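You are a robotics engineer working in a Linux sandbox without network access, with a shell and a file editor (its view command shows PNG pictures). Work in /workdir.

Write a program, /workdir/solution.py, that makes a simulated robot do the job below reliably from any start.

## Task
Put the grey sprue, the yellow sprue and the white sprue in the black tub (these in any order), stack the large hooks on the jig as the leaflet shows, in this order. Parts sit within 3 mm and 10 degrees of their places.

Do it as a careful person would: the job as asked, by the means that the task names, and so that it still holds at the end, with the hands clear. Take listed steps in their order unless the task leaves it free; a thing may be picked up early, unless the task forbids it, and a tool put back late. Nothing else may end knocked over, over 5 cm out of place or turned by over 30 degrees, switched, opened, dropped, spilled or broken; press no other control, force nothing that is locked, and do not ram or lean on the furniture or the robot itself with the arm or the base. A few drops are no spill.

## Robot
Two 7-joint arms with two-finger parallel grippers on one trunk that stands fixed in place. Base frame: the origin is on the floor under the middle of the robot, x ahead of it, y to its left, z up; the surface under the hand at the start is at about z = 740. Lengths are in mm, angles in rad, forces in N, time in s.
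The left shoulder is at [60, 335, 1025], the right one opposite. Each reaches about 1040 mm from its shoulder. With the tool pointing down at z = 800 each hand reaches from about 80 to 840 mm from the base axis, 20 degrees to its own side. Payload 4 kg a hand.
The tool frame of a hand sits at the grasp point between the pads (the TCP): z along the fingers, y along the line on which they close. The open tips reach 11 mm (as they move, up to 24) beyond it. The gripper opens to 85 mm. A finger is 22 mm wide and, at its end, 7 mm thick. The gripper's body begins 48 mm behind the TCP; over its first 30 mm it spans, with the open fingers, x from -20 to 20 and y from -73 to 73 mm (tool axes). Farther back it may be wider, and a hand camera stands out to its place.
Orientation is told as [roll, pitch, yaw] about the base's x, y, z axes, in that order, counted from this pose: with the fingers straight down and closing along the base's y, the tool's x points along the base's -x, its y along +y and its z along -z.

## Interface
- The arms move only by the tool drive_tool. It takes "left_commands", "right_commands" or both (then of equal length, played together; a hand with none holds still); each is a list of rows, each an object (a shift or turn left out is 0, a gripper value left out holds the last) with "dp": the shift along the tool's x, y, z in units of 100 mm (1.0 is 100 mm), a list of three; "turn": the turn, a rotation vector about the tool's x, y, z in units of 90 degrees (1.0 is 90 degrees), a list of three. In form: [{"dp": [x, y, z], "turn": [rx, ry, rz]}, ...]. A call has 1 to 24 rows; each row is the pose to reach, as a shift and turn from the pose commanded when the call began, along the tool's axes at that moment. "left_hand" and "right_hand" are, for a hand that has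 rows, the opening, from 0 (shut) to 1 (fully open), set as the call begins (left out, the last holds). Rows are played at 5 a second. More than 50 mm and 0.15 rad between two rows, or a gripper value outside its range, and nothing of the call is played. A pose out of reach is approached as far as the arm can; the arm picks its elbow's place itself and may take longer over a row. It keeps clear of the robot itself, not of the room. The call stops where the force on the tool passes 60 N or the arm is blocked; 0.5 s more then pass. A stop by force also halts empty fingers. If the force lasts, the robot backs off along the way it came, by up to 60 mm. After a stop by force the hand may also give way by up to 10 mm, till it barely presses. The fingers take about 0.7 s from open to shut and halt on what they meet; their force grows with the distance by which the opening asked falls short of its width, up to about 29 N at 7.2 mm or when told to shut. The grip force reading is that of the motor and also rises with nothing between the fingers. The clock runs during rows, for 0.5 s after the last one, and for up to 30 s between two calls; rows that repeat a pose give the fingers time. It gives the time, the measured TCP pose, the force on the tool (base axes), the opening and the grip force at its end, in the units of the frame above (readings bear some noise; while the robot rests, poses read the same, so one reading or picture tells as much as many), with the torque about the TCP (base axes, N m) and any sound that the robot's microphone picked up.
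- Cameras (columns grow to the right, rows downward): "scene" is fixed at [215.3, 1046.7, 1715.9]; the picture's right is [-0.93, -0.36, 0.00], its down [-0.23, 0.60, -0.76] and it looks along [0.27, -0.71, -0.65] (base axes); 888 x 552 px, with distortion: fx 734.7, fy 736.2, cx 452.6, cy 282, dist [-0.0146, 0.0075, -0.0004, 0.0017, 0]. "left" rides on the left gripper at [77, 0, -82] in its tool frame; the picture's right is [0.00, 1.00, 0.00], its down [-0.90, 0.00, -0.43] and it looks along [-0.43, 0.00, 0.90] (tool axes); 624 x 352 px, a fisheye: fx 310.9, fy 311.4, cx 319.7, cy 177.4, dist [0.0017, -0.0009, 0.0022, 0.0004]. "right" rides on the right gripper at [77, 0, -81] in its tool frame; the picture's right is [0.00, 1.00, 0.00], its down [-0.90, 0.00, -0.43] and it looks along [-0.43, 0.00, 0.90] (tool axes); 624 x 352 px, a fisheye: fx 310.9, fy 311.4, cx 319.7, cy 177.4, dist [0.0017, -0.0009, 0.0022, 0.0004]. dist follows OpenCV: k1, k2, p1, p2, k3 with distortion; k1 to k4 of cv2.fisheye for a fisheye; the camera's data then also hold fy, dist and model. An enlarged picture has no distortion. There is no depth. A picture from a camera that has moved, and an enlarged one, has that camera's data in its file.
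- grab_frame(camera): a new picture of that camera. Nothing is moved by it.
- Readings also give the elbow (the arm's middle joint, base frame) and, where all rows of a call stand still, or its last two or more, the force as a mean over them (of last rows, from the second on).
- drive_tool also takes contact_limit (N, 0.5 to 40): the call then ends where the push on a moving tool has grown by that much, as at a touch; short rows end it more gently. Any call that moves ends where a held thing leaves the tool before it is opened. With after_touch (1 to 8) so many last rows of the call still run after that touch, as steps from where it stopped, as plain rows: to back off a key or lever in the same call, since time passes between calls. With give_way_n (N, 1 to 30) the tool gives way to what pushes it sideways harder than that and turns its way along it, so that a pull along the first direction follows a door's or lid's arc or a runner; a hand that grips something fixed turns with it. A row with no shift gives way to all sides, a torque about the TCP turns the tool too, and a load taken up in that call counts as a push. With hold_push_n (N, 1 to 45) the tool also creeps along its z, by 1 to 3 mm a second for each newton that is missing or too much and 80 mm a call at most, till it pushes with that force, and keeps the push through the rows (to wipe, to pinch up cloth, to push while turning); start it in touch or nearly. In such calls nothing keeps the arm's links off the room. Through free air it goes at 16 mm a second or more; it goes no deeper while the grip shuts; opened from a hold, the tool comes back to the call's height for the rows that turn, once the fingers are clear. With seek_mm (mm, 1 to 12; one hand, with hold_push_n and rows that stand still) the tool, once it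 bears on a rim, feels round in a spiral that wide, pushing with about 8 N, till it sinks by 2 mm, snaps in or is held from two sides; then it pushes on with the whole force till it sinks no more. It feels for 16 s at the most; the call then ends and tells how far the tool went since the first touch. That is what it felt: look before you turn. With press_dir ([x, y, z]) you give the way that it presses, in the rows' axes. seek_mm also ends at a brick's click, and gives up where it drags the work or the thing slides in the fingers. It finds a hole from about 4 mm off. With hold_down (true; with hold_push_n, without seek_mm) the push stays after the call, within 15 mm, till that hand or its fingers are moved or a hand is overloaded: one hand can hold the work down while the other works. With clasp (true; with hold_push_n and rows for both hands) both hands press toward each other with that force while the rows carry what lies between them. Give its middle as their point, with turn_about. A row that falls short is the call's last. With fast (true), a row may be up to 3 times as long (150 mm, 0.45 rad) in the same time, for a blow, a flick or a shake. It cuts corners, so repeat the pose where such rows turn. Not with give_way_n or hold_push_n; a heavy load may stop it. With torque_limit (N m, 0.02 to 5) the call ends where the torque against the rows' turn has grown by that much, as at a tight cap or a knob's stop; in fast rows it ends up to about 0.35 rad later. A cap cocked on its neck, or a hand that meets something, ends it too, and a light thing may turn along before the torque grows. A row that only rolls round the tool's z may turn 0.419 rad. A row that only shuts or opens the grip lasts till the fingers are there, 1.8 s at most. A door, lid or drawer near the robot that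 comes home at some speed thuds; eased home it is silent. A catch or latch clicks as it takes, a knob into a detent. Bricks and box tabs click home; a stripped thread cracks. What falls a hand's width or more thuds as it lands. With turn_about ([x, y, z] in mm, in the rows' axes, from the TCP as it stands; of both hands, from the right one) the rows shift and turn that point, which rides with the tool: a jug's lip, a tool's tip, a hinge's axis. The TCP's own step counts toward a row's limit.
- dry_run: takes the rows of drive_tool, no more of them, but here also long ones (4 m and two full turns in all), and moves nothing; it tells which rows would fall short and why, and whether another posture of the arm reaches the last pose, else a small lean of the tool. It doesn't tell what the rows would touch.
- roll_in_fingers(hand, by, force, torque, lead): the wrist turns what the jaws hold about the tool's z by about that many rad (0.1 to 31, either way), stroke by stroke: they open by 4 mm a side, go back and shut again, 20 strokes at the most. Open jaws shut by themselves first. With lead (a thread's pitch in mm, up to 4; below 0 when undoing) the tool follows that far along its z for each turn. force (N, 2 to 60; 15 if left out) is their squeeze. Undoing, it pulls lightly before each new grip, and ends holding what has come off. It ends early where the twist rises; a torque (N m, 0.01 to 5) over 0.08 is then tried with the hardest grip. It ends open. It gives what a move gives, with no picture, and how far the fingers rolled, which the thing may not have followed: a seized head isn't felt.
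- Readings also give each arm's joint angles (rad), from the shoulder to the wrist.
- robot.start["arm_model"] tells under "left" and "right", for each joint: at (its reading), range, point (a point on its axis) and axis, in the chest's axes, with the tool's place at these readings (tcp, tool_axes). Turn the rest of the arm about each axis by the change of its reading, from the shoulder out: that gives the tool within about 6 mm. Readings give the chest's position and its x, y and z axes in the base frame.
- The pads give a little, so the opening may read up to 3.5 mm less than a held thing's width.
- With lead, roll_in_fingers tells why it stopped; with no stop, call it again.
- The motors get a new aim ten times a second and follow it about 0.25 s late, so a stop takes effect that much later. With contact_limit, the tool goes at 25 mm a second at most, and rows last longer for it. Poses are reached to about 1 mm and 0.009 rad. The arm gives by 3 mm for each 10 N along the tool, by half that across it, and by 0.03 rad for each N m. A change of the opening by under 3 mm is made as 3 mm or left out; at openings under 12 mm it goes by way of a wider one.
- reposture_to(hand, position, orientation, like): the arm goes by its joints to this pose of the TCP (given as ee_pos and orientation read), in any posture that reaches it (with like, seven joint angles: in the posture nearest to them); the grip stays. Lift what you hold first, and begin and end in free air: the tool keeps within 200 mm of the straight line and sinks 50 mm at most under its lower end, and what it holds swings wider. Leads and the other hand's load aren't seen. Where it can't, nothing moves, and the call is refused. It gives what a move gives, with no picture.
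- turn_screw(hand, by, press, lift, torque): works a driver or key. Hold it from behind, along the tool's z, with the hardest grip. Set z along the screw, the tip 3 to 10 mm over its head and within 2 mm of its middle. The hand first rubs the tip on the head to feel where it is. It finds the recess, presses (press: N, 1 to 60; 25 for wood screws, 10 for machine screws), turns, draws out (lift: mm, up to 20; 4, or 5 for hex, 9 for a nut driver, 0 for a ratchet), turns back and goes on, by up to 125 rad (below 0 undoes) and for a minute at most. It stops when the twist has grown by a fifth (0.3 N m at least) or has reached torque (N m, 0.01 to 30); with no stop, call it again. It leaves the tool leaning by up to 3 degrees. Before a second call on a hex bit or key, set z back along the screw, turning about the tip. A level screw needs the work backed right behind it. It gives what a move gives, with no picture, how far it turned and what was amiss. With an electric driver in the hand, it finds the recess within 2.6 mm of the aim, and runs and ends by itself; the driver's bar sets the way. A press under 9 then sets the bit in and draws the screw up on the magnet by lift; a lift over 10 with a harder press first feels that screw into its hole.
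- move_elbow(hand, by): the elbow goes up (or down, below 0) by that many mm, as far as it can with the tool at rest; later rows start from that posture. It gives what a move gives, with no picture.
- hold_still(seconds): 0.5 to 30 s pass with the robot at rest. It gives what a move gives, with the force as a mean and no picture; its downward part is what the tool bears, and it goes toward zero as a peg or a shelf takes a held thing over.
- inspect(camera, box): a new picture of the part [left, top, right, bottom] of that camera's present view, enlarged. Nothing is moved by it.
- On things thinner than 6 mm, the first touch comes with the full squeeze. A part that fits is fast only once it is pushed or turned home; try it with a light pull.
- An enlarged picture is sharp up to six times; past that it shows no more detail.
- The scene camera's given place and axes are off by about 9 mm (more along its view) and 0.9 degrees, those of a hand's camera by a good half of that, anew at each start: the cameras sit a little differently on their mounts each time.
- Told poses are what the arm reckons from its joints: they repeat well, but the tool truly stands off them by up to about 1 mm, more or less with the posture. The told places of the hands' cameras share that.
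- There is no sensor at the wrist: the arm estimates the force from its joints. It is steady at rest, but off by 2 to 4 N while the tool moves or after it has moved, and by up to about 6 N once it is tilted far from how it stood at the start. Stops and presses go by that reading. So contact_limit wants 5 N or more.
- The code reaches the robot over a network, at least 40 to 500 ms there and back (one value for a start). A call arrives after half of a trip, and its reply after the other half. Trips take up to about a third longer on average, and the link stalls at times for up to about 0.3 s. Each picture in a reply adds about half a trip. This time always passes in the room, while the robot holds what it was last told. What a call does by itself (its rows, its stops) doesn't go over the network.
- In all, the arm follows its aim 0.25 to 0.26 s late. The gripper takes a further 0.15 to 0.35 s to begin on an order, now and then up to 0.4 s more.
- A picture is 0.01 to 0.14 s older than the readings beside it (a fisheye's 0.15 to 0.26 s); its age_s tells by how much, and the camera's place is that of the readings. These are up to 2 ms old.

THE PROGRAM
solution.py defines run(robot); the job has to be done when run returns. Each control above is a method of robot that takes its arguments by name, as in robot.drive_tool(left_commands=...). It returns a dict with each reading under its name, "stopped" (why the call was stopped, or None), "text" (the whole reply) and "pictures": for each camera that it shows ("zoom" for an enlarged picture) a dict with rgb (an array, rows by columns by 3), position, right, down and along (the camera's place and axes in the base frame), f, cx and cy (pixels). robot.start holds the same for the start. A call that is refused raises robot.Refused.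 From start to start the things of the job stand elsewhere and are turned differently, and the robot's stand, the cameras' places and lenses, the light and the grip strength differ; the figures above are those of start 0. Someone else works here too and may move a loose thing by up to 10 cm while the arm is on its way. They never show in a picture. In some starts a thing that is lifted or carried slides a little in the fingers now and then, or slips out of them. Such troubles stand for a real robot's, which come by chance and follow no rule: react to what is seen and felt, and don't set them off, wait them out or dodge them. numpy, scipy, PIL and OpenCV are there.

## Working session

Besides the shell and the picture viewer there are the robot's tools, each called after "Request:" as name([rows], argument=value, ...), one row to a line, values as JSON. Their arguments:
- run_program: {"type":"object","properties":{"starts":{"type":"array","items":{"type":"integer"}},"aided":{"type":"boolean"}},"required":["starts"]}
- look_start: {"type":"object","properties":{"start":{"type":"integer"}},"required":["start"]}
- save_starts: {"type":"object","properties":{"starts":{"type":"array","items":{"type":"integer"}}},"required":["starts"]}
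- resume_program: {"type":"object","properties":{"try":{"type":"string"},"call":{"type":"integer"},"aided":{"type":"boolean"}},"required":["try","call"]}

Start 0 reads:
time_s: 0.0
left_ee_pos: [432.4, 158.4, 1079.3]
left_orientation: [0.002, 0.0, -0.002]
left_ft_force: [0.0, 0.0, 0.0]
left_wrist_torque: [0.0, 0.0, 0.0]
left_width: 85.2
left_grasp_force: 0.0
left_joint angles: [0.003, 0.29, -0.581, 1.461, 0.159, 1.44, 2.557]
left_elbow: [177.1, 336.1, 1429.0]
right_ee_pos: [488.7, -238.7, 995.0]
right_orientation: [0.0, -0.001, 0.0]
right_ft_force: [0.0, 0.0, 0.0]
right_wrist_torque: [0.0, 0.0, 0.0]
right_width: 85.2
right_grasp_force: 0.0
right_joint angles: [-0.429, 0.541, -1.009, 1.571, 0.471, 1.292, 2.496]
right_elbow: [249.0, -426.1, 1388.0]
chest position: [-0.1, -0.0, 1024.7]
chest axes: [[1.0, 0.0004, 0.0], [-0.0004, 1.0, 0.0], [0.0, 0.0, 1.0]]
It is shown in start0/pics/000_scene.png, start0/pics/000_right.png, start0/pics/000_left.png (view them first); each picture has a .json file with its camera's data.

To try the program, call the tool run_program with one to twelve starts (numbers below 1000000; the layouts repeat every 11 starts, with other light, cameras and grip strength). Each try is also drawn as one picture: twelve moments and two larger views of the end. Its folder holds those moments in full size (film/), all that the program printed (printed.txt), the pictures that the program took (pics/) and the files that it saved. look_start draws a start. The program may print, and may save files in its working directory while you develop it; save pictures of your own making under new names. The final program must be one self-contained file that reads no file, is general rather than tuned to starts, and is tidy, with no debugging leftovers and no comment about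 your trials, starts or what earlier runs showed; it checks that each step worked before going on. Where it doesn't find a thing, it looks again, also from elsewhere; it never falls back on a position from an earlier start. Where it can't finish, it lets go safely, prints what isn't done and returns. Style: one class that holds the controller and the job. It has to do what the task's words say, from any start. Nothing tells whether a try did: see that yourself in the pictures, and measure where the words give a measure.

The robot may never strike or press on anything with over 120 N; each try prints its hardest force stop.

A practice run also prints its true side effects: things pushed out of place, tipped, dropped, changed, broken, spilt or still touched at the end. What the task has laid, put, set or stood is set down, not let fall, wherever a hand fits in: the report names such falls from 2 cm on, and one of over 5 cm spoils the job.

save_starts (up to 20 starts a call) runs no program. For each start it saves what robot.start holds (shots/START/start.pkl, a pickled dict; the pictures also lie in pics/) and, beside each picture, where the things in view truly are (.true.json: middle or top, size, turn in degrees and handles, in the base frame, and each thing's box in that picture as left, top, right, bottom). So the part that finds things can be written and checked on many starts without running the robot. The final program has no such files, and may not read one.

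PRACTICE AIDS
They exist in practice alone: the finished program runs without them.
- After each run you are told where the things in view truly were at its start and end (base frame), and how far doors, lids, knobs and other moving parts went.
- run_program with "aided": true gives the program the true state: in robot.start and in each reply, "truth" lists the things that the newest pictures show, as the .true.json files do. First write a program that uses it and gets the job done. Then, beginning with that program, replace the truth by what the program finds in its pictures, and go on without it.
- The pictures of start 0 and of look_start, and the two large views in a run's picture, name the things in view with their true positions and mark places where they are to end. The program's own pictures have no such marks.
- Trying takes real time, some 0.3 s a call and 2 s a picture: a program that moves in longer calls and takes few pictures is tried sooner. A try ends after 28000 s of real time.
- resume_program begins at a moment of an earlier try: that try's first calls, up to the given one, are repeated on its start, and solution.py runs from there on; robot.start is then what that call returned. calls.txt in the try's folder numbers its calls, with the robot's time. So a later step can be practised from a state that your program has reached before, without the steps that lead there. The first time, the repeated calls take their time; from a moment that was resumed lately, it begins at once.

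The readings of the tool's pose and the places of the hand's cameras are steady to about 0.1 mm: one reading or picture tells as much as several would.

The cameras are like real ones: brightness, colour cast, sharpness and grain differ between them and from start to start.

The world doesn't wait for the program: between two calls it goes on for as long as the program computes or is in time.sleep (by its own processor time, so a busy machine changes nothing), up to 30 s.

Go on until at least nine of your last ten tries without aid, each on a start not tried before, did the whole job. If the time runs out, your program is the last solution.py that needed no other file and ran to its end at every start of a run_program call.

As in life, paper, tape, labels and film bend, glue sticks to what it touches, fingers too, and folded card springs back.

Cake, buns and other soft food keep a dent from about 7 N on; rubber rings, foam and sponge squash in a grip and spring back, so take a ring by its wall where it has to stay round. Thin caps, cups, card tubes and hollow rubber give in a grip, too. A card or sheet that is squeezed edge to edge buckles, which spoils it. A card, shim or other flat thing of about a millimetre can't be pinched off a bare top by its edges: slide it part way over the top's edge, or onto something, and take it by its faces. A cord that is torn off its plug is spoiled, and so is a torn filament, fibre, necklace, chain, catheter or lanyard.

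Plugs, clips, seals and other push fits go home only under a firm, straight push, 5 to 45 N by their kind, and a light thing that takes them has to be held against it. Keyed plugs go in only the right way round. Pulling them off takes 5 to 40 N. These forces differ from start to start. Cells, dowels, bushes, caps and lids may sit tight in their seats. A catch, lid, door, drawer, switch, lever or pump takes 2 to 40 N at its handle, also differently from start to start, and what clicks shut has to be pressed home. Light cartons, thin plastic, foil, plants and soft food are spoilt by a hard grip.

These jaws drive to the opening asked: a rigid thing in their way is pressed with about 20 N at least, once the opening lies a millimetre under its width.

```bash
cd /workdir; ls -laR . | head -50; cat start0/pics/*.json; nproc; free -g; python3 -c "import cv2, scipy, numpy; print(cv2.__version__, scipy.__version__, numpy.__version__)"
```

```text
.:
total 16
drwxr-xr-x  4 agent agent 4096 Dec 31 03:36 .
drwxr-xr-x 22 root  root  4096 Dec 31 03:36 ..
drwxr-xr-x  2 agent agent 4096 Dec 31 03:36 pics
drwxr-xr-x  3 agent agent 4096 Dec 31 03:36 start0

./pics:
total 8
drwxr-xr-x 2 agent agent 4096 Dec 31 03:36 .
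drwxr-xr-x 4 agent agent 4096 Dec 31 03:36 ..

./start0:
total 12
drwxr-xr-x 3 agent agent 4096 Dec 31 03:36 .
drwxr-xr-x 4 agent agent 4096 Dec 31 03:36 ..
drwxr-xr-x 2 agent agent 4096 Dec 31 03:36 pics

./start0/pics:
total 1412
drwxr-xr-x 2 agent agent   4096 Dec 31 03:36 .
drwxr-xr-x 3 agent agent   4096 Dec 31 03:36 ..
-rw-r--r-- 1 agent agent    269 Jan  1  1970 000_left.json
-rw-r--r-- 1 agent agent 282091 Jan  1  1970 000_left.png
-rw-r--r-- 1 agent agent    271 Jan  1  1970 000_right.json
-rw-r--r-- 1 agent agent 351847 Jan  1  1970 000_right.png
-rw-r--r-- 1 agent agent    277 Jan  1  1970 000_scene.json
-rw-r--r-- 1 agent agent 788853 Jan  1  1970 000_scene.png
{"position": [355.9, 158.4, 1160.9], "right": [0.0039, 1.0, 0.0019], "down": [0.9035, -0.0044, 0.4286], "along": [0.4286, 0.0001, -0.9035], "f": 310.9, "cx": 319.7, "cy": 177.4, "fy": 311.4, "dist": [0.0017, -0.0009, 0.0022, 0.0004], "model": "fisheye", "age_s": 0.176}{"position": [411.4, -238.9, 1077.0], "right": [0.0016, 1.0, 0.0003], "down": [0.9024, -0.0016, 0.4309], "along": [0.4309, -0.0004, -0.9024], "f": 310.9, "cx": 319.7, "cy": 177.4, "fy": 311.4, "dist": [0.0017, -0.0009, 0.0022, 0.0004], "model": "fisheye", "age_s": 0.238}{"position": [215.3, 1046.7, 1715.9], "right": [-0.9328, -0.3605, 0.0], "down": [-0.2335, 0.6042, -0.7619], "along": [0.2746, -0.7107, -0.6477], "f": 734.7, "cx": 452.6, "cy": 282.0, "fy": 736.2, "dist": [-0.0146, 0.0075, -0.0004, 0.0017, 0], "model": "radial", "age_s": 0.116}2
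               total        used        free      shared  buff/cache   available
Mem:               3           0           3           0           0           3
Swap:              0           0           0
4.12.0 1.16.1 2.3.5
```

View /workdir/start0/pics/000_scene.png

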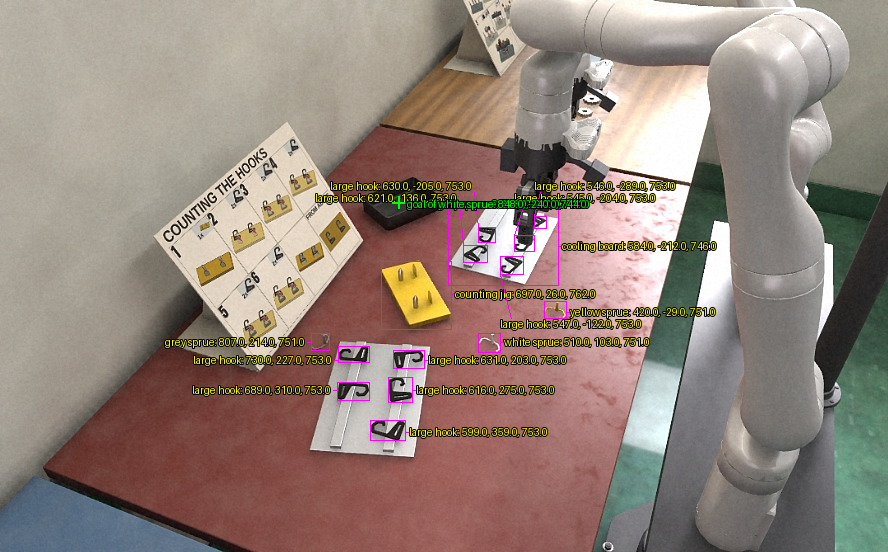

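View /workdir/start0/pics/000_right.png

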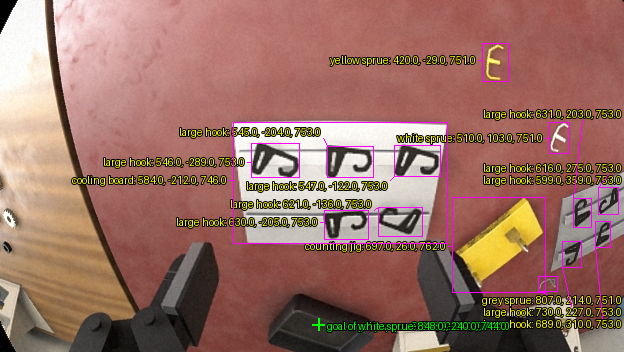

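View /workdir/start0/pics/000_left.png

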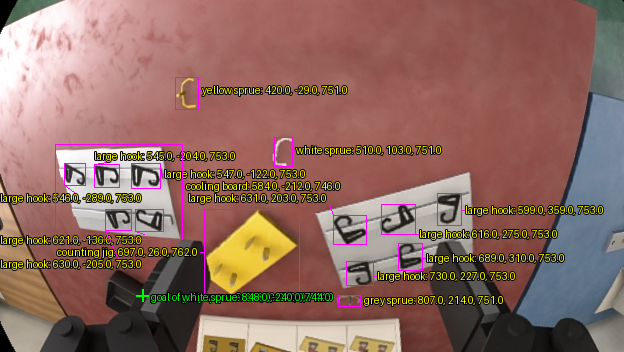

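Request:
save_starts(starts=[0,1,2,3,4,5,6,7,8,9,10])

```text
shots/0: start.pkl, pics/000_scene.true.json, pics/000_right.true.json, pics/000_left.true.json
shots/1: start.pkl, pics/000_scene.true.json, pics/000_right.true.json, pics/000_left.true.json
shots/2: start.pkl, pics/000_scene.true.json, pics/000_right.true.json, pics/000_left.true.json
shots/3: start.pkl, pics/000_scene.true.json, pics/000_right.true.json, pics/000_left.true.json
shots/4: start.pkl, pics/000_scene.true.json, pics/000_right.true.json, pics/000_left.true.json
shots/5: start.pkl, pics/000_scene.true.json, pics/000_right.true.json, pics/000_left.true.json
shots/6: start.pkl, pics/000_scene.true.json, pics/000_right.true.json, pics/000_left.true.json
shots/7: start.pkl, pics/000_scene.true.json, pics/000_right.true.json, pics/000_left.true.json
shots/8: start.pkl, pics/000_scene.true.json, pics/000_right.true.json, pics/000_left.true.json
shots/9: start.pkl, pics/000_scene.true.json, pics/000_right.true.json, pics/000_left.true.json
shots/10: start.pkl, pics/000_scene.true.json, pics/000_right.true.json, pics/000_left.true.json
```

```bash
cd /workdir; ls -la shots/0 shots/0/pics; cat shots/0/pics/000_scene.true.json; echo; python3 -c "
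import pickle
d=pickle.load(open('shots/0/start.pkl','rb'))
for k,v in d.items():
    if k=='pictures':
        for c,p in v.items(): print(c,{a:(b.shape if a=='rgb' else b) for a,b in p.items()})
    else: print(k,':',v)
"
```

```text
shots/0:
total 2740
drwxr-xr-x  3 agent agent    4096 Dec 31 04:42 .
drwxr-xr-x 13 agent agent    4096 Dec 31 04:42 ..
drwxr-xr-x  2 agent agent    4096 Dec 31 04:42 pics
-rw-r--r--  1 agent agent 2793368 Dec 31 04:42 start.pkl

shots/0/pics:
total 1428
drwxr-xr-x 2 agent agent   4096 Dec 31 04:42 .
drwxr-xr-x 3 agent agent   4096 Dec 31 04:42 ..
-rw-r--r-- 1 agent agent    269 Jan  1  1970 000_left.json
-rw-r--r-- 1 agent agent 264707 Jan  1  1970 000_left.png
-rw-r--r-- 1 agent agent   2653 Jan  1  1970 000_left.true.json
-rw-r--r-- 1 agent agent    271 Jan  1  1970 000_right.json
-rw-r--r-- 1 agent agent 345660 Jan  1  1970 000_right.png
-rw-r--r-- 1 agent agent   2656 Jan  1  1970 000_right.true.json
-rw-r--r-- 1 agent agent    277 Jan  1  1970 000_scene.json
-rw-r--r-- 1 agent agent 813921 Jan  1  1970 000_scene.png
-rw-r--r-- 1 agent agent   2658 Jan  1  1970 000_scene.true.json
{"time_s": 0.0, "things": [{"name": "grey sprue", "centre": [807.0, 214.0, 751.0], "size": [45.0, 24.0, 22.0], "yaw": 92.0, "tilt": 0, "foot_top_z": [740.0, 762.0], "box": [311, 333, 329, 350]}, {"name": "black tub", "top": [848.0, -240.0, 744.0], "size": [144.0, 104.0], "yaw": -121.0}, {"name": "yellow sprue", "centre": [420.0, -29.0, 751.0], "size": [43.0, 21.0, 22.0], "yaw": 178.0, "tilt": 0, "foot_top_z": [740.0, 762.0], "box": [544, 301, 566, 318]}, {"name": "white sprue", "centre": [510.0, 103.0, 751.0], "size": [44.0, 22.0, 22.0], "yaw": 168.0, "tilt": 0, "foot_top_z": [740.0, 762.0], "box": [478, 333, 500, 352]}, {"name": "counting jig", "centre": [697.0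, 26.0, 762.0], "size": [180.0, 85.0, 44.0], "yaw": -47.0, "tilt": 0, "foot_top_z": [740.0, 784.0], "box": [381, 261, 451, 329]}, {"name": "large hook", "centre": [599.0, 359.0, 753.0], "size": [39.0, 55.0, 3.0], "yaw": -87.0, "tilt": 0, "foot_top_z": [752.0, 755.0], "box": [370, 420, 405, 440]}, {"name": "large hook", "centre": [616.0, 275.0, 753.0], "size": [39.0, 55.0, 3.0], "yaw": -149.0, "tilt": 0, "foot_top_z": [752.0, 755.0], "box": [388, 377, 412, 402]}, {"name": "large hook", "centre": [631.0, 203.0, 753.0], "size": [39.0, 55.0, 3.0], "yaw": 120.0, "tilt": 0, "foot_top_z": [752.0, 755.0], "box": [393, 350, 424, 368]}, {"name": "large hook", "centre": [730.0, 227.0, 753.0], "size": [39.0, 55.0, 3.0], "yaw": -73.0, "tilt": 0, "foot_top_z": [752.0, 755.0], "box": [338, 346, 369, 362]}, {"name": "large hook", "centre": [689.0, 310.0, 753.0], "size": [39.0, 55.0, 3.0], "yaw": 107.0, "tilt": 0, "foot_top_z": [752.0, 755.0], "box": [337, 382, 369, 400]}, {"name": "large hook", "centre": [547.0, -122.0, 753.0], "size": [39.0, 55.0, 3.0], "yaw": -14.0, "tilt": 0, "foot_top_z": [752.0, 755.0], "box": [500, 256, 523, 274]}, {"name": "large hook", "centre": [545.0, -204.0, 753.0], "size": [39.0, 55.0, 3.0], "yaw": -6.0, "tilt": 0, "foot_top_z": [752.0, 755.0], "box": [514, 235, 534, 251]}, {"name": "large hook", "centre": [546.0, -289.0, 753.0], "size": [39.0, 55.0, 3.0], "yaw": -23.0, "tilt": 0, "foot_top_z": [752.0, 755.0], "box": [534, 216, 546, 228]}, {"name": "large hook", "centre": [621.0, -136.0, 753.0], "size": [39.0, 55.0, 3.0], "yaw": 158.0, "tilt": 0, "foot_top_z": [752.0, 755.0], "box": [463, 245, 487, 262]}, {"name": "large hook", "centre": [630.0, -205.0, 753.0], "size": [39.0, 55.0, 3.0], "yaw": 7.0, "tilt": 0, "foot_top_z": [752.0, 755.0], "box": [478, 227,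 495, 242]}, {"name": "cooling board", "centre": [584.0, -212.0, 746.0], "size": [250.0, 170.0, 12.0], "yaw": -91.0, "tilt": 0, "foot_top_z": [740.0, 752.0], "box": [448, 204, 558, 285]}]}
stopped : None
text : time_s: 0.0
left_ee_pos: [432.4, 158.4, 1079.3]
left_orientation: [0.002, 0.0, -0.002]
left_ft_force: [0.0, 0.0, 0.0]
left_wrist_torque: [0.0, 0.0, 0.0]
left_width: 85.2
left_grasp_force: 0.0
left_joint angles: [0.003, 0.29, -0.581, 1.461, 0.159, 1.44, 2.557]
left_elbow: [177.1, 336.1, 1429.0]
right_ee_pos: [488.7, -238.7, 995.0]
right_orientation: [0.0, -0.001, 0.0]
right_ft_force: [0.0, 0.0, 0.0]
right_wrist_torque: [0.0, 0.0, 0.0]
right_width: 85.2
right_grasp_force: 0.0
right_joint angles: [-0.429, 0.541, -1.009, 1.571, 0.471, 1.292, 2.496]
right_elbow: [249.0, -426.1, 1388.0]
chest position: [-0.1, -0.0, 1024.7]
chest axes: [[1.0, 0.0004, 0.0], [-0.0004, 1.0, 0.0], [0.0, 0.0, 1.0]]
time_s : 0.0
left_ee_pos : [432.4, 158.4, 1079.3]
left_orientation : [0.002, 0.0, -0.002]
left_ft_force : [0.0, 0.0, 0.0]
left_wrist_torque : [0.0, 0.0, 0.0]
left_width : 85.2
left_grasp_force : 0.0
left_joint angles : [0.003, 0.29, -0.581, 1.461, 0.159, 1.44, 2.557]
left_elbow : [177.1, 336.1, 1429.0]
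right_ee_pos : [488.7, -238.7, 995.0]
right_orientation : [0.0, -0.001, 0.0]
right_ft_force : [0.0, 0.0, 0.0]
right_wrist_torque : [0.0, 0.0, 0.0]
right_width : 85.2
right_grasp_force : 0.0
right_joint angles : [-0.429, 0.541, -1.009, 1.571, 0.471, 1.292, 2.496]
right_elbow : [249.0, -426.1, 1388.0]
chest position : [-0.1, -0.0, 1024.7]
chest axes : [[1.0, 0.0004, 0.0], [-0.0004, 1.0, 0.0], [0.0, 0.0, 1.0]]
scene {'position': array([ 215.3, 1046.7, 1715.9]), 'right': array([-0.9328, -0.3605,  0.    ]), 'down': array([-0.2335,  0.6042, -0.7619]), 'along': array([ 0.2746, -0.7107, -0.6477]), 'f': 734.7, 'cx': 452.6, 'cy': 282.0, 'fy': 736.2, 'dist': array([-0.0146,  0.0075, -0.0004,  0.0017,  0.    ]), 'model': 'radial', 'age_s': 0.116, 'rgb': (552, 888, 3)}
right {'position': array([ 411.4, -238.9, 1077. ]), 'right': array([1.6e-03, 1.0e+00, 3.0e-04]), 'down': array([ 0.9024, -0.0016,  0.4309]), 'along': array([ 4.309e-01, -4.000e-04, -9.024e-01]), 'f': 310.9, 'cx': 319.7, 'cy': 177.4, 'fy': 311.4, 'dist': array([ 0.0017, -0.0009,  0.0022,  0.0004]), 'model': 'fisheye', 'age_s': 0.238, 'rgb': (352, 624, 3)}
left {'position': array([ 355.9,  158.4, 1160.9]), 'right': array([0.0039, 1.    , 0.0019]), 'down': array([ 0.9035, -0.0044,  0.4286]), 'along': array([ 4.286e-01,  1.000e-04, -9.035e-01]), 'f': 310.9, 'cx': 319.7, 'cy': 177.4, 'fy': 311.4, 'dist': array([ 0.0017, -0.0009,  0.0022,  0.0004]), 'model': 'fisheye', 'age_s': 0.176, 'rgb': (352, 624, 3)}
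arm_model : {'left': {'at': [0.00349, 0.28955, -0.58137, 1.46067, 0.15952, 1.4399, 2.55691], 'range': [[-3.05433, 3.05433], [-2.19911, 2.19911], [-3.05433, 3.05433], [0.03491, 2.53073], [-3.05433, 3.05433], [-2.04204, 2.04204], [-3.05433, 3.05433]], 'point': [[60.0, 330.0, -128.4], [60.0, 335.4, 0.0], [120.1, 341.5, 201.6], [176.8, 336.0, 404.2], [345.5, 216.3, 377.7], [432.9, 158.0, 363.8], [432.6, 158.1, 196.3]], 'axis': [[0.0, 0.0, -1.0], [0.0036, 1.0, 0.0], [0.2856, -0.001, 0.9584], [0.5292, 0.8339, -0.1568], [0.8255, -0.5487, -0.1319], [0.5537, 0.8327, 0.0007], [-0.0008, 0.0014, -1.0]], 'slides': [False, False, False, False, False, False, False], 'tcp': [432.5, 158.3, 54.3], 'tool_axes': [[-1.0, 0.0021, 0.0008], [0.0021, 1.0, 0.0014], [-0.0008, 0.0014, -1.0]]}, 'right': {'at': [-0.4297, 0.54105, -1.00828, 1.57045, 0.47159, 1.29137, 2.49547], 'range': [[-3.05433, 3.05433], [-2.19911, 2.19911], [-3.05433, 3.05433], [0.03491, 2.53073], [-3.05433, 3.05433], [-2.04204, 2.04204], [-3.05433, 3.05433]], 'point': [[60.0, -330.0, -128.4], [57.8, -334.9, 0.0], [153.6, -385.8, 180.3], [249.3, -426.0, 363.5], [406.6, -300.4, 309.1], [487.9, -239.0, 280.0], [488.2, -238.9, 112.6]], 'axis': [[0.0, 0.0, 1.0], [0.4167, 0.9091, 0.0], [-0.4681, 0.2146, -0.8572], [-0.437, 0.7869, 0.4356], [-0.7682, -0.5784, 0.2743], [-0.6018, 0.7986, -0.0015], [-0.0021, 0.0003, 1.0]], 'slides': [False, False, False, False, False, False, False], 'tcp': [488.5, -238.9, -29.5], 'tool_axes': [[-1.0, 0.0002, -0.0021], [0.0002, 1.0, -0.0003], [0.0021, -0.0003, -1.0]]}}
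```

View /workdir/shots/0/pics/000_scene.png

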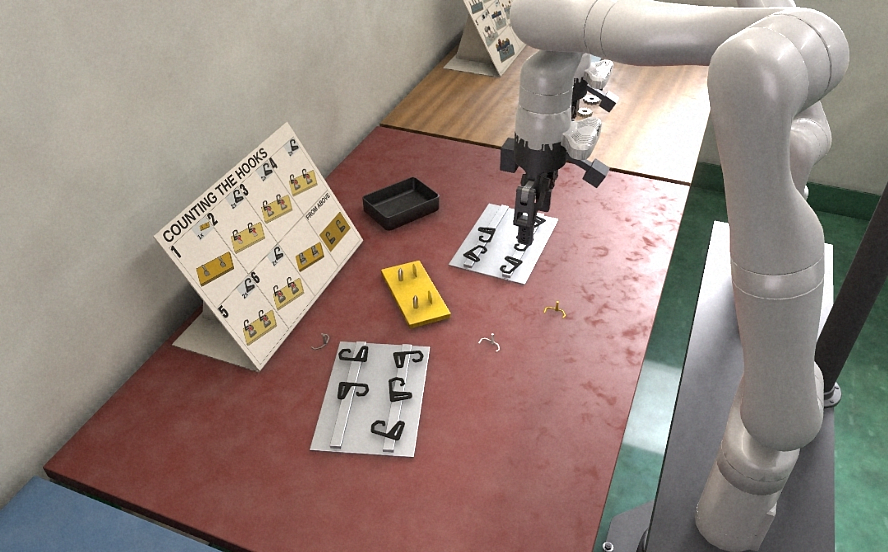

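```bash
cd /workdir; python3 -c "
import cv2, numpy as np
ims=[cv2.imread(f'shots/{i}/pics/000_scene.png') for i in range(11)]
ims.append(np.zeros_like(ims[0]))
for k in range(3):
    m=np.vstack([np.hstack(ims[4*k:4*k+2]),np.hstack(ims[4*k+2:4*k+4])])
    cv2.imwrite(f'/tmp/m{k}.png',m)
import json
for i in range(11):
    print('---',i)
    seen={}
    for c in ['scene','left','right']:
        for t in json.load(open(f'shots/{i}/pics/000_{c}.true.json'))['things']:
            seen[(t['name'],tuple(t.get('centre',t.get('top'))))]=t
    for k,t in sorted(seen.items()): print(k, t['size'], t['yaw'], t.get('tilt'))
"
```

```text
--- 0
('black tub', (848.0, -240.0, 744.0)) [144.0, 104.0] -121.0 None
('cooling board', (584.0, -212.0, 746.0)) [250.0, 170.0, 12.0] -91.0 0
('counting jig', (697.0, 26.0, 762.0)) [180.0, 85.0, 44.0] -47.0 0
('grey sprue', (807.0, 214.0, 751.0)) [45.0, 24.0, 22.0] 92.0 0
('large hook', (545.0, -204.0, 753.0)) [39.0, 55.0, 3.0] -6.0 0
('large hook', (546.0, -289.0, 753.0)) [39.0, 55.0, 3.0] -23.0 0
('large hook', (547.0, -122.0, 753.0)) [39.0, 55.0, 3.0] -14.0 0
('large hook', (599.0, 359.0, 753.0)) [39.0, 55.0, 3.0] -87.0 0
('large hook', (616.0, 275.0, 753.0)) [39.0, 55.0, 3.0] -149.0 0
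('large hook', (621.0, -136.0, 753.0)) [39.0, 55.0, 3.0] 158.0 0
('large hook', (630.0, -205.0, 753.0)) [39.0, 55.0, 3.0] 7.0 0
('large hook', (631.0, 203.0, 753.0)) [39.0, 55.0, 3.0] 120.0 0
('large hook', (689.0, 310.0, 753.0)) [39.0, 55.0, 3.0] 107.0 0
('large hook', (730.0, 227.0, 753.0)) [39.0, 55.0, 3.0] -73.0 0
('white sprue', (510.0, 103.0, 751.0)) [44.0, 22.0, 22.0] 168.0 0
('yellow sprue', (420.0, -29.0, 751.0)) [43.0, 21.0, 22.0] 178.0 0
--- 1
('black tub', (774.0, -239.0, 744.0)) [144.0, 104.0] -92.0 None
('cooling board', (547.0, 266.0, 746.0)) [250.0, 170.0, 12.0] -89.0 0
('counting jig', (673.0, 6.0, 762.0)) [180.0, 85.0, 44.0] 124.0 0
('grey sprue', (415.0, 98.0, 751.0)) [45.0, 24.0, 22.0] 39.0 0
('large hook', (362.0, -265.0, 753.0)) [39.0, 55.0, 3.0] -52.0 0
('large hook', (403.0, -191.0, 753.0)) [39.0, 55.0, 3.0] -35.0 0
('large hook', (444.0, -120.0, 753.0)) [39.0, 55.0, 3.0] -43.0 0
('large hook', (476.0, -232.0, 753.0)) [39.0, 55.0, 3.0] -22.0 0
('large hook', (498.0, 184.0, 753.0)) [39.0, 55.0, 3.0] 104.0 0
('large hook', (502.0, -168.0, 753.0)) [39.0, 55.0, 3.0] 129.0 0
('large hook', (503.0, 256.0, 753.0)) [39.0, 55.0, 3.0] -165.0 0
('large hook', (509.0, 342.0, 753.0)) [39.0, 55.0, 3.0] -103.0 0
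('large hook', (583.0, 270.0, 753.0)) [39.0, 55.0, 3.0] 91.0 0
('large hook', (600.0, 180.0, 753.0)) [39.0, 55.0, 3.0] -89.0 0
('white sprue', (713.0, 354.0, 751.0)) [44.0, 22.0, 22.0] 3.0 0
('yellow sprue', (537.0, -7.0, 751.0)) [43.0, 21.0, 22.0] -112.0 0
--- 2
('black tub', (797.0, -91.0, 744.0)) [144.0, 104.0] -91.0 None
('cooling board', (561.0, -135.0, 746.0)) [250.0, 170.0, 12.0] -86.0 0
('counting jig', (605.0, 165.0, 762.0)) [180.0, 85.0, 44.0] -90.0 0
('grey sprue', (707.0, 97.0, 751.0)) [45.0, 24.0, 22.0] 63.0 0
('large hook', (486.0, 540.0, 753.0)) [39.0, 55.0, 3.0] -97.0 0
('large hook', (488.0, 453.0, 753.0)) [39.0, 55.0, 3.0] -159.0 0
('large hook', (490.0, 381.0, 753.0)) [39.0, 55.0, 3.0] 110.0 0
('large hook', (518.0, -48.0, 753.0)) [39.0, 55.0, 3.0] -9.0 0
('large hook', (523.0, -130.0, 753.0)) [39.0, 55.0, 3.0] -1.0 0
('large hook', (530.0, -214.0, 753.0)) [39.0, 55.0, 3.0] -18.0 0
('large hook', (566.0, 475.0, 753.0)) [39.0, 55.0, 3.0] 97.0 0
('large hook', (592.0, -55.0, 753.0)) [39.0, 55.0, 3.0] 162.0 0
('large hook', (592.0, 387.0, 753.0)) [39.0, 55.0, 3.0] -83.0 0
('large hook', (607.0, -123.0, 753.0)) [39.0, 55.0, 3.0] 12.0 0
('white sprue', (707.0, 285.0, 751.0)) [44.0, 22.0, 22.0] -91.0 0
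('yellow sprue', (448.0, 159.0, 751.0)) [43.0, 21.0, 22.0] 72.0 0
--- 3
('black tub', (769.0, -216.0, 744.0)) [144.0, 104.0] -87.0 None
('cooling board', (588.0, -230.0, 746.0)) [250.0, 170.0, 12.0] -79.0 0
('counting jig', (746.0, 67.0, 762.0)) [180.0, 85.0, 44.0] 23.0 0
('grey sprue', (504.0, 203.0, 751.0)) [45.0, 24.0, 22.0] 43.0 0
('large hook', (534.0, -149.0, 753.0)) [39.0, 55.0, 3.0] -2.0 0
('large hook', (549.0, -230.0, 753.0)) [39.0, 55.0, 3.0] 6.0 0
('large hook', (567.0, -313.0, 753.0)) [39.0, 55.0, 3.0] -11.0 0
('large hook', (604.0, 414.0, 753.0)) [39.0, 55.0, 3.0] -96.0 0
('large hook', (607.0, 328.0, 753.0)) [39.0, 55.0, 3.0] -158.0 0
('large hook', (609.0, -147.0, 753.0)) [39.0, 55.0, 3.0] 170.0 0
('large hook', (611.0, 256.0, 753.0)) [39.0, 55.0, 3.0] 111.0 0
('large hook', (631.0, -213.0, 753.0)) [39.0, 55.0, 3.0] 19.0 0
('large hook', (685.0, 351.0, 753.0)) [39.0, 55.0, 3.0] 98.0 0
('large hook', (713.0, 263.0, 753.0)) [39.0, 55.0, 3.0] -82.0 0
('white sprue', (828.0, 208.0, 751.0)) [44.0, 22.0, 22.0] -69.0 0
('yellow sprue', (445.0, 1.0, 751.0)) [43.0, 21.0, 22.0] 147.0 0
--- 4
('black tub', (837.0, -50.0, 744.0)) [144.0, 104.0] -124.0 None
('cooling board', (499.0, 372.0, 746.0)) [250.0, 170.0, 12.0] -107.0 0
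('counting jig', (651.0, 105.0, 762.0)) [180.0, 85.0, 44.0] 104.0 0
('grey sprue', (546.0, 138.0, 751.0)) [45.0, 24.0, 22.0] -29.0 0
('large hook', (426.0, 309.0, 753.0)) [39.0, 55.0, 3.0] 86.0 0
('large hook', (454.0, 377.0, 753.0)) [39.0, 55.0, 3.0] 177.0 0
('large hook', (487.0, 456.0, 753.0)) [39.0, 55.0, 3.0] -121.0 0
('large hook', (512.0, -226.0, 753.0)) [39.0, 55.0, 3.0] -23.0 0
('large hook', (513.0, -141.0, 753.0)) [39.0, 55.0, 3.0] -7.0 0
('large hook', (515.0, -59.0, 753.0)) [39.0, 55.0, 3.0] -14.0 0
('large hook', (522.0, 273.0, 753.0)) [39.0, 55.0, 3.0] -107.0 0
('large hook', (534.0, 365.0, 753.0)) [39.0, 55.0, 3.0] 73.0 0
('large hook', (589.0, -73.0, 753.0)) [39.0, 55.0, 3.0] 157.0 0
('large hook', (597.0, -143.0, 753.0)) [39.0, 55.0, 3.0] 6.0 0
('white sprue', (706.0, 370.0, 751.0)) [44.0, 22.0, 22.0] -158.0 0
('yellow sprue', (493.0, 30.0, 751.0)) [43.0, 21.0, 22.0] -126.0 0
--- 5
('black tub', (798.0, -142.0, 744.0)) [144.0, 104.0] -99.0 None
('cooling board', (547.0, 400.0, 746.0)) [250.0, 170.0, 12.0] -81.0 0
('counting jig', (514.0, 179.0, 762.0)) [180.0, 85.0, 44.0] 170.0 0
('grey sprue', (731.0, 114.0, 751.0)) [45.0, 24.0, 22.0] -140.0 0
('large hook', (500.0, 470.0, 753.0)) [39.0, 55.0, 3.0] -95.0 0
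('large hook', (504.0, 384.0, 753.0)) [39.0, 55.0, 3.0] -157.0 0
('large hook', (509.0, 312.0, 753.0)) [39.0, 55.0, 3.0] 112.0 0
('large hook', (540.0, -111.0, 753.0)) [39.0, 55.0, 3.0] -6.0 0
('large hook', (541.0, -196.0, 753.0)) [39.0, 55.0, 3.0] -23.0 0
('large hook', (542.0, -29.0, 753.0)) [39.0, 55.0, 3.0] -14.0 0
('large hook', (581.0, 409.0, 753.0)) [39.0, 55.0, 3.0] 99.0 0
('large hook', (611.0, 321.0, 753.0)) [39.0, 55.0, 3.0] -81.0 0
('large hook', (615.0, -42.0, 753.0)) [39.0, 55.0, 3.0] 158.0 0
('large hook', (624.0, -111.0, 753.0)) [39.0, 55.0, 3.0] 7.0 0
('white sprue', (687.0, 249.0, 751.0)) [44.0, 22.0, 22.0] 60.0 0
('yellow sprue', (449.0, -118.0, 751.0)) [43.0, 21.0, 22.0] 153.0 0
--- 6
('black tub', (747.0, -209.0, 744.0)) [144.0, 104.0] -91.0 None
('cooling board', (596.0, 359.0, 746.0)) [250.0, 170.0, 12.0] -105.0 0
('counting jig', (401.0, 188.0, 762.0)) [180.0, 85.0, 44.0] -92.0 0
('grey sprue', (596.0, 79.0, 751.0)) [45.0, 24.0, 22.0] -148.0 0
('large hook', (516.0, -175.0, 753.0)) [39.0, 55.0, 3.0] -29.0 0
('large hook', (524.0, -91.0, 753.0)) [39.0, 55.0, 3.0] -12.0 0
('large hook', (526.0, 294.0, 753.0)) [39.0, 55.0, 3.0] 88.0 0
('large hook', (535.0, -9.0, 753.0)) [39.0, 55.0, 3.0] -20.0 0
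('large hook', (551.0, 363.0, 753.0)) [39.0, 55.0, 3.0] 179.0 0
('large hook', (581.0, 443.0, 753.0)) [39.0, 55.0, 3.0] -119.0 0
('large hook', (607.0, -31.0, 753.0)) [39.0, 55.0, 3.0] 152.0 0
('large hook', (608.0, -100.0, 753.0)) [39.0, 55.0, 3.0] 1.0 0
('large hook', (623.0, 262.0, 753.0)) [39.0, 55.0, 3.0] -105.0 0
('large hook', (631.0, 354.0, 753.0)) [39.0, 55.0, 3.0] 75.0 0
('white sprue', (694.0, 90.0, 751.0)) [44.0, 22.0, 22.0] -4.0 0
('yellow sprue', (583.0, 142.0, 751.0)) [43.0, 21.0, 22.0] -126.0 0
--- 7
('black tub', (697.0, -136.0, 744.0)) [144.0, 104.0] 117.0 None
('cooling board', (473.0, -264.0, 746.0)) [250.0, 170.0, 12.0] -75.0 0
('counting jig', (449.0, 66.0, 762.0)) [180.0, 85.0, 44.0] -173.0 0
('grey sprue', (671.0, 362.0, 751.0)) [45.0, 24.0, 22.0] -69.0 0
('large hook', (414.0, -187.0, 753.0)) [39.0, 55.0, 3.0] 2.0 0
('large hook', (424.0, 204.0, 753.0)) [39.0, 55.0, 3.0] 95.0 0
('large hook', (434.0, -267.0, 753.0)) [39.0, 55.0, 3.0] 10.0 0
('large hook', (441.0, 275.0, 753.0)) [39.0, 55.0, 3.0] -175.0 0
('large hook', (458.0, -348.0, 753.0)) [39.0, 55.0, 3.0] -7.0 0
('large hook', (463.0, 358.0, 753.0)) [39.0, 55.0, 3.0] -113.0 0
('large hook', (488.0, -180.0, 753.0)) [39.0, 55.0, 3.0] 173.0 0
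('large hook', (515.0, -245.0, 753.0)) [39.0, 55.0, 3.0] 23.0 0
('large hook', (522.0, 275.0, 753.0)) [39.0, 55.0, 3.0] 82.0 0
('large hook', (524.0, 183.0, 753.0)) [39.0, 55.0, 3.0] -99.0 0
('white sprue', (722.0, 31.0, 751.0)) [44.0, 22.0, 22.0] 20.0 0
('yellow sprue', (520.0, -62.0, 751.0)) [43.0, 21.0, 22.0] 41.0 0
--- 8
('black tub', (781.0, -158.0, 744.0)) [144.0, 104.0] -102.0 None
('cooling board', (625.0, 389.0, 746.0)) [250.0, 170.0, 12.0] -90.0 0
('counting jig', (759.0, 113.0, 762.0)) [180.0, 85.0, 44.0] 94.0 0
('grey sprue', (769.0, 384.0, 751.0)) [45.0, 24.0, 22.0] -125.0 0
('large hook', (569.0, -108.0, 753.0)) [39.0, 55.0, 3.0] -6.0 0
('large hook', (571.0, -193.0, 753.0)) [39.0, 55.0, 3.0] -22.0 0
('large hook', (571.0, -26.0, 753.0)) [39.0, 55.0, 3.0] -13.0 0
('large hook', (574.0, 308.0, 753.0)) [39.0, 55.0, 3.0] 103.0 0
('large hook', (580.0, 381.0, 753.0)) [39.0, 55.0, 3.0] -166.0 0
('large hook', (588.0, 466.0, 753.0)) [39.0, 55.0, 3.0] -104.0 0
('large hook', (644.0, -38.0, 753.0)) [39.0, 55.0, 3.0] 158.0 0
('large hook', (653.0, -107.0, 753.0)) [39.0, 55.0, 3.0] 7.0 0
('large hook', (660.0, 393.0, 753.0)) [39.0, 55.0, 3.0] 90.0 0
('large hook', (676.0, 302.0, 753.0)) [39.0, 55.0, 3.0] -90.0 0
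('white sprue', (464.0, 438.0, 751.0)) [44.0, 22.0, 22.0] 119.0 0
('yellow sprue', (789.0, 288.0, 751.0)) [43.0, 21.0, 22.0] 101.0 0
--- 9
('black tub', (794.0, -125.0, 744.0)) [144.0, 104.0] -81.0 None
('cooling board', (684.0, 409.0, 746.0)) [250.0, 170.0, 12.0] -86.0 0
('counting jig', (549.0, 90.0, 762.0)) [180.0, 85.0, 44.0] 129.0 0
('grey sprue', (756.0, 42.0, 751.0)) [45.0, 24.0, 22.0] -92.0 0
('large hook', (552.0, -82.0, 753.0)) [39.0, 55.0, 3.0] -12.0 0
('large hook', (553.0, -165.0, 753.0)) [39.0, 55.0, 3.0] -4.0 0
('large hook', (556.0, -249.0, 753.0)) [39.0, 55.0, 3.0] -21.0 0
('large hook', (626.0, -93.0, 753.0)) [39.0, 55.0, 3.0] 160.0 0
('large hook', (637.0, -162.0, 753.0)) [39.0, 55.0, 3.0] 9.0 0
('large hook', (638.0, 325.0, 753.0)) [39.0, 55.0, 3.0] 107.0 0
('large hook', (640.0, 397.0, 753.0)) [39.0, 55.0, 3.0] -162.0 0
('large hook', (643.0, 483.0, 753.0)) [39.0, 55.0, 3.0] -100.0 0
('large hook', (719.0, 415.0, 753.0)) [39.0, 55.0, 3.0] 94.0 0
('large hook', (741.0, 325.0, 753.0)) [39.0, 55.0, 3.0] -86.0 0
('white sprue', (500.0, 556.0, 751.0)) [44.0, 22.0, 22.0] 153.0 0
('yellow sprue', (505.0, 257.0, 751.0)) [43.0, 21.0, 22.0] -178.0 0
--- 10
('black tub', (885.0, -263.0, 744.0)) [144.0, 104.0] -62.0 None
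('cooling board', (534.0, 240.0, 746.0)) [250.0, 170.0, 12.0] -81.0 0
('counting jig', (691.0, -21.0, 762.0)) [180.0, 85.0, 44.0] -121.0 0
('grey sprue', (428.0, -188.0, 751.0)) [45.0, 24.0, 22.0] 92.0 0
('large hook', (485.0, 310.0, 753.0)) [39.0, 55.0, 3.0] -95.0 0
('large hook', (491.0, 224.0, 753.0)) [39.0, 55.0, 3.0] -157.0 0
('large hook', (496.0, 152.0, 753.0)) [39.0, 55.0, 3.0] 113.0 0
('large hook', (568.0, 250.0, 753.0)) [39.0, 55.0, 3.0] 100.0 0
('large hook', (582.0, -288.0, 753.0)) [39.0, 55.0, 3.0] -5.0 0
('large hook', (583.0, -205.0, 753.0)) [39.0, 55.0, 3.0] -13.0 0
('large hook', (584.0, -372.0, 753.0)) [39.0, 55.0, 3.0] -22.0 0
('large hook', (598.0, 163.0, 753.0)) [39.0, 55.0, 3.0] -81.0 0
('large hook', (656.0, -218.0, 753.0)) [39.0, 55.0, 3.0] 159.0 0
('large hook', (666.0, -287.0, 753.0)) [39.0, 55.0, 3.0] 8.0 0
('white sprue', (544.0, 62.0, 751.0)) [44.0, 22.0, 22.0] 61.0 0
('yellow sprue', (419.0, -92.0, 751.0)) [43.0, 21.0, 22.0] -39.0 0
```

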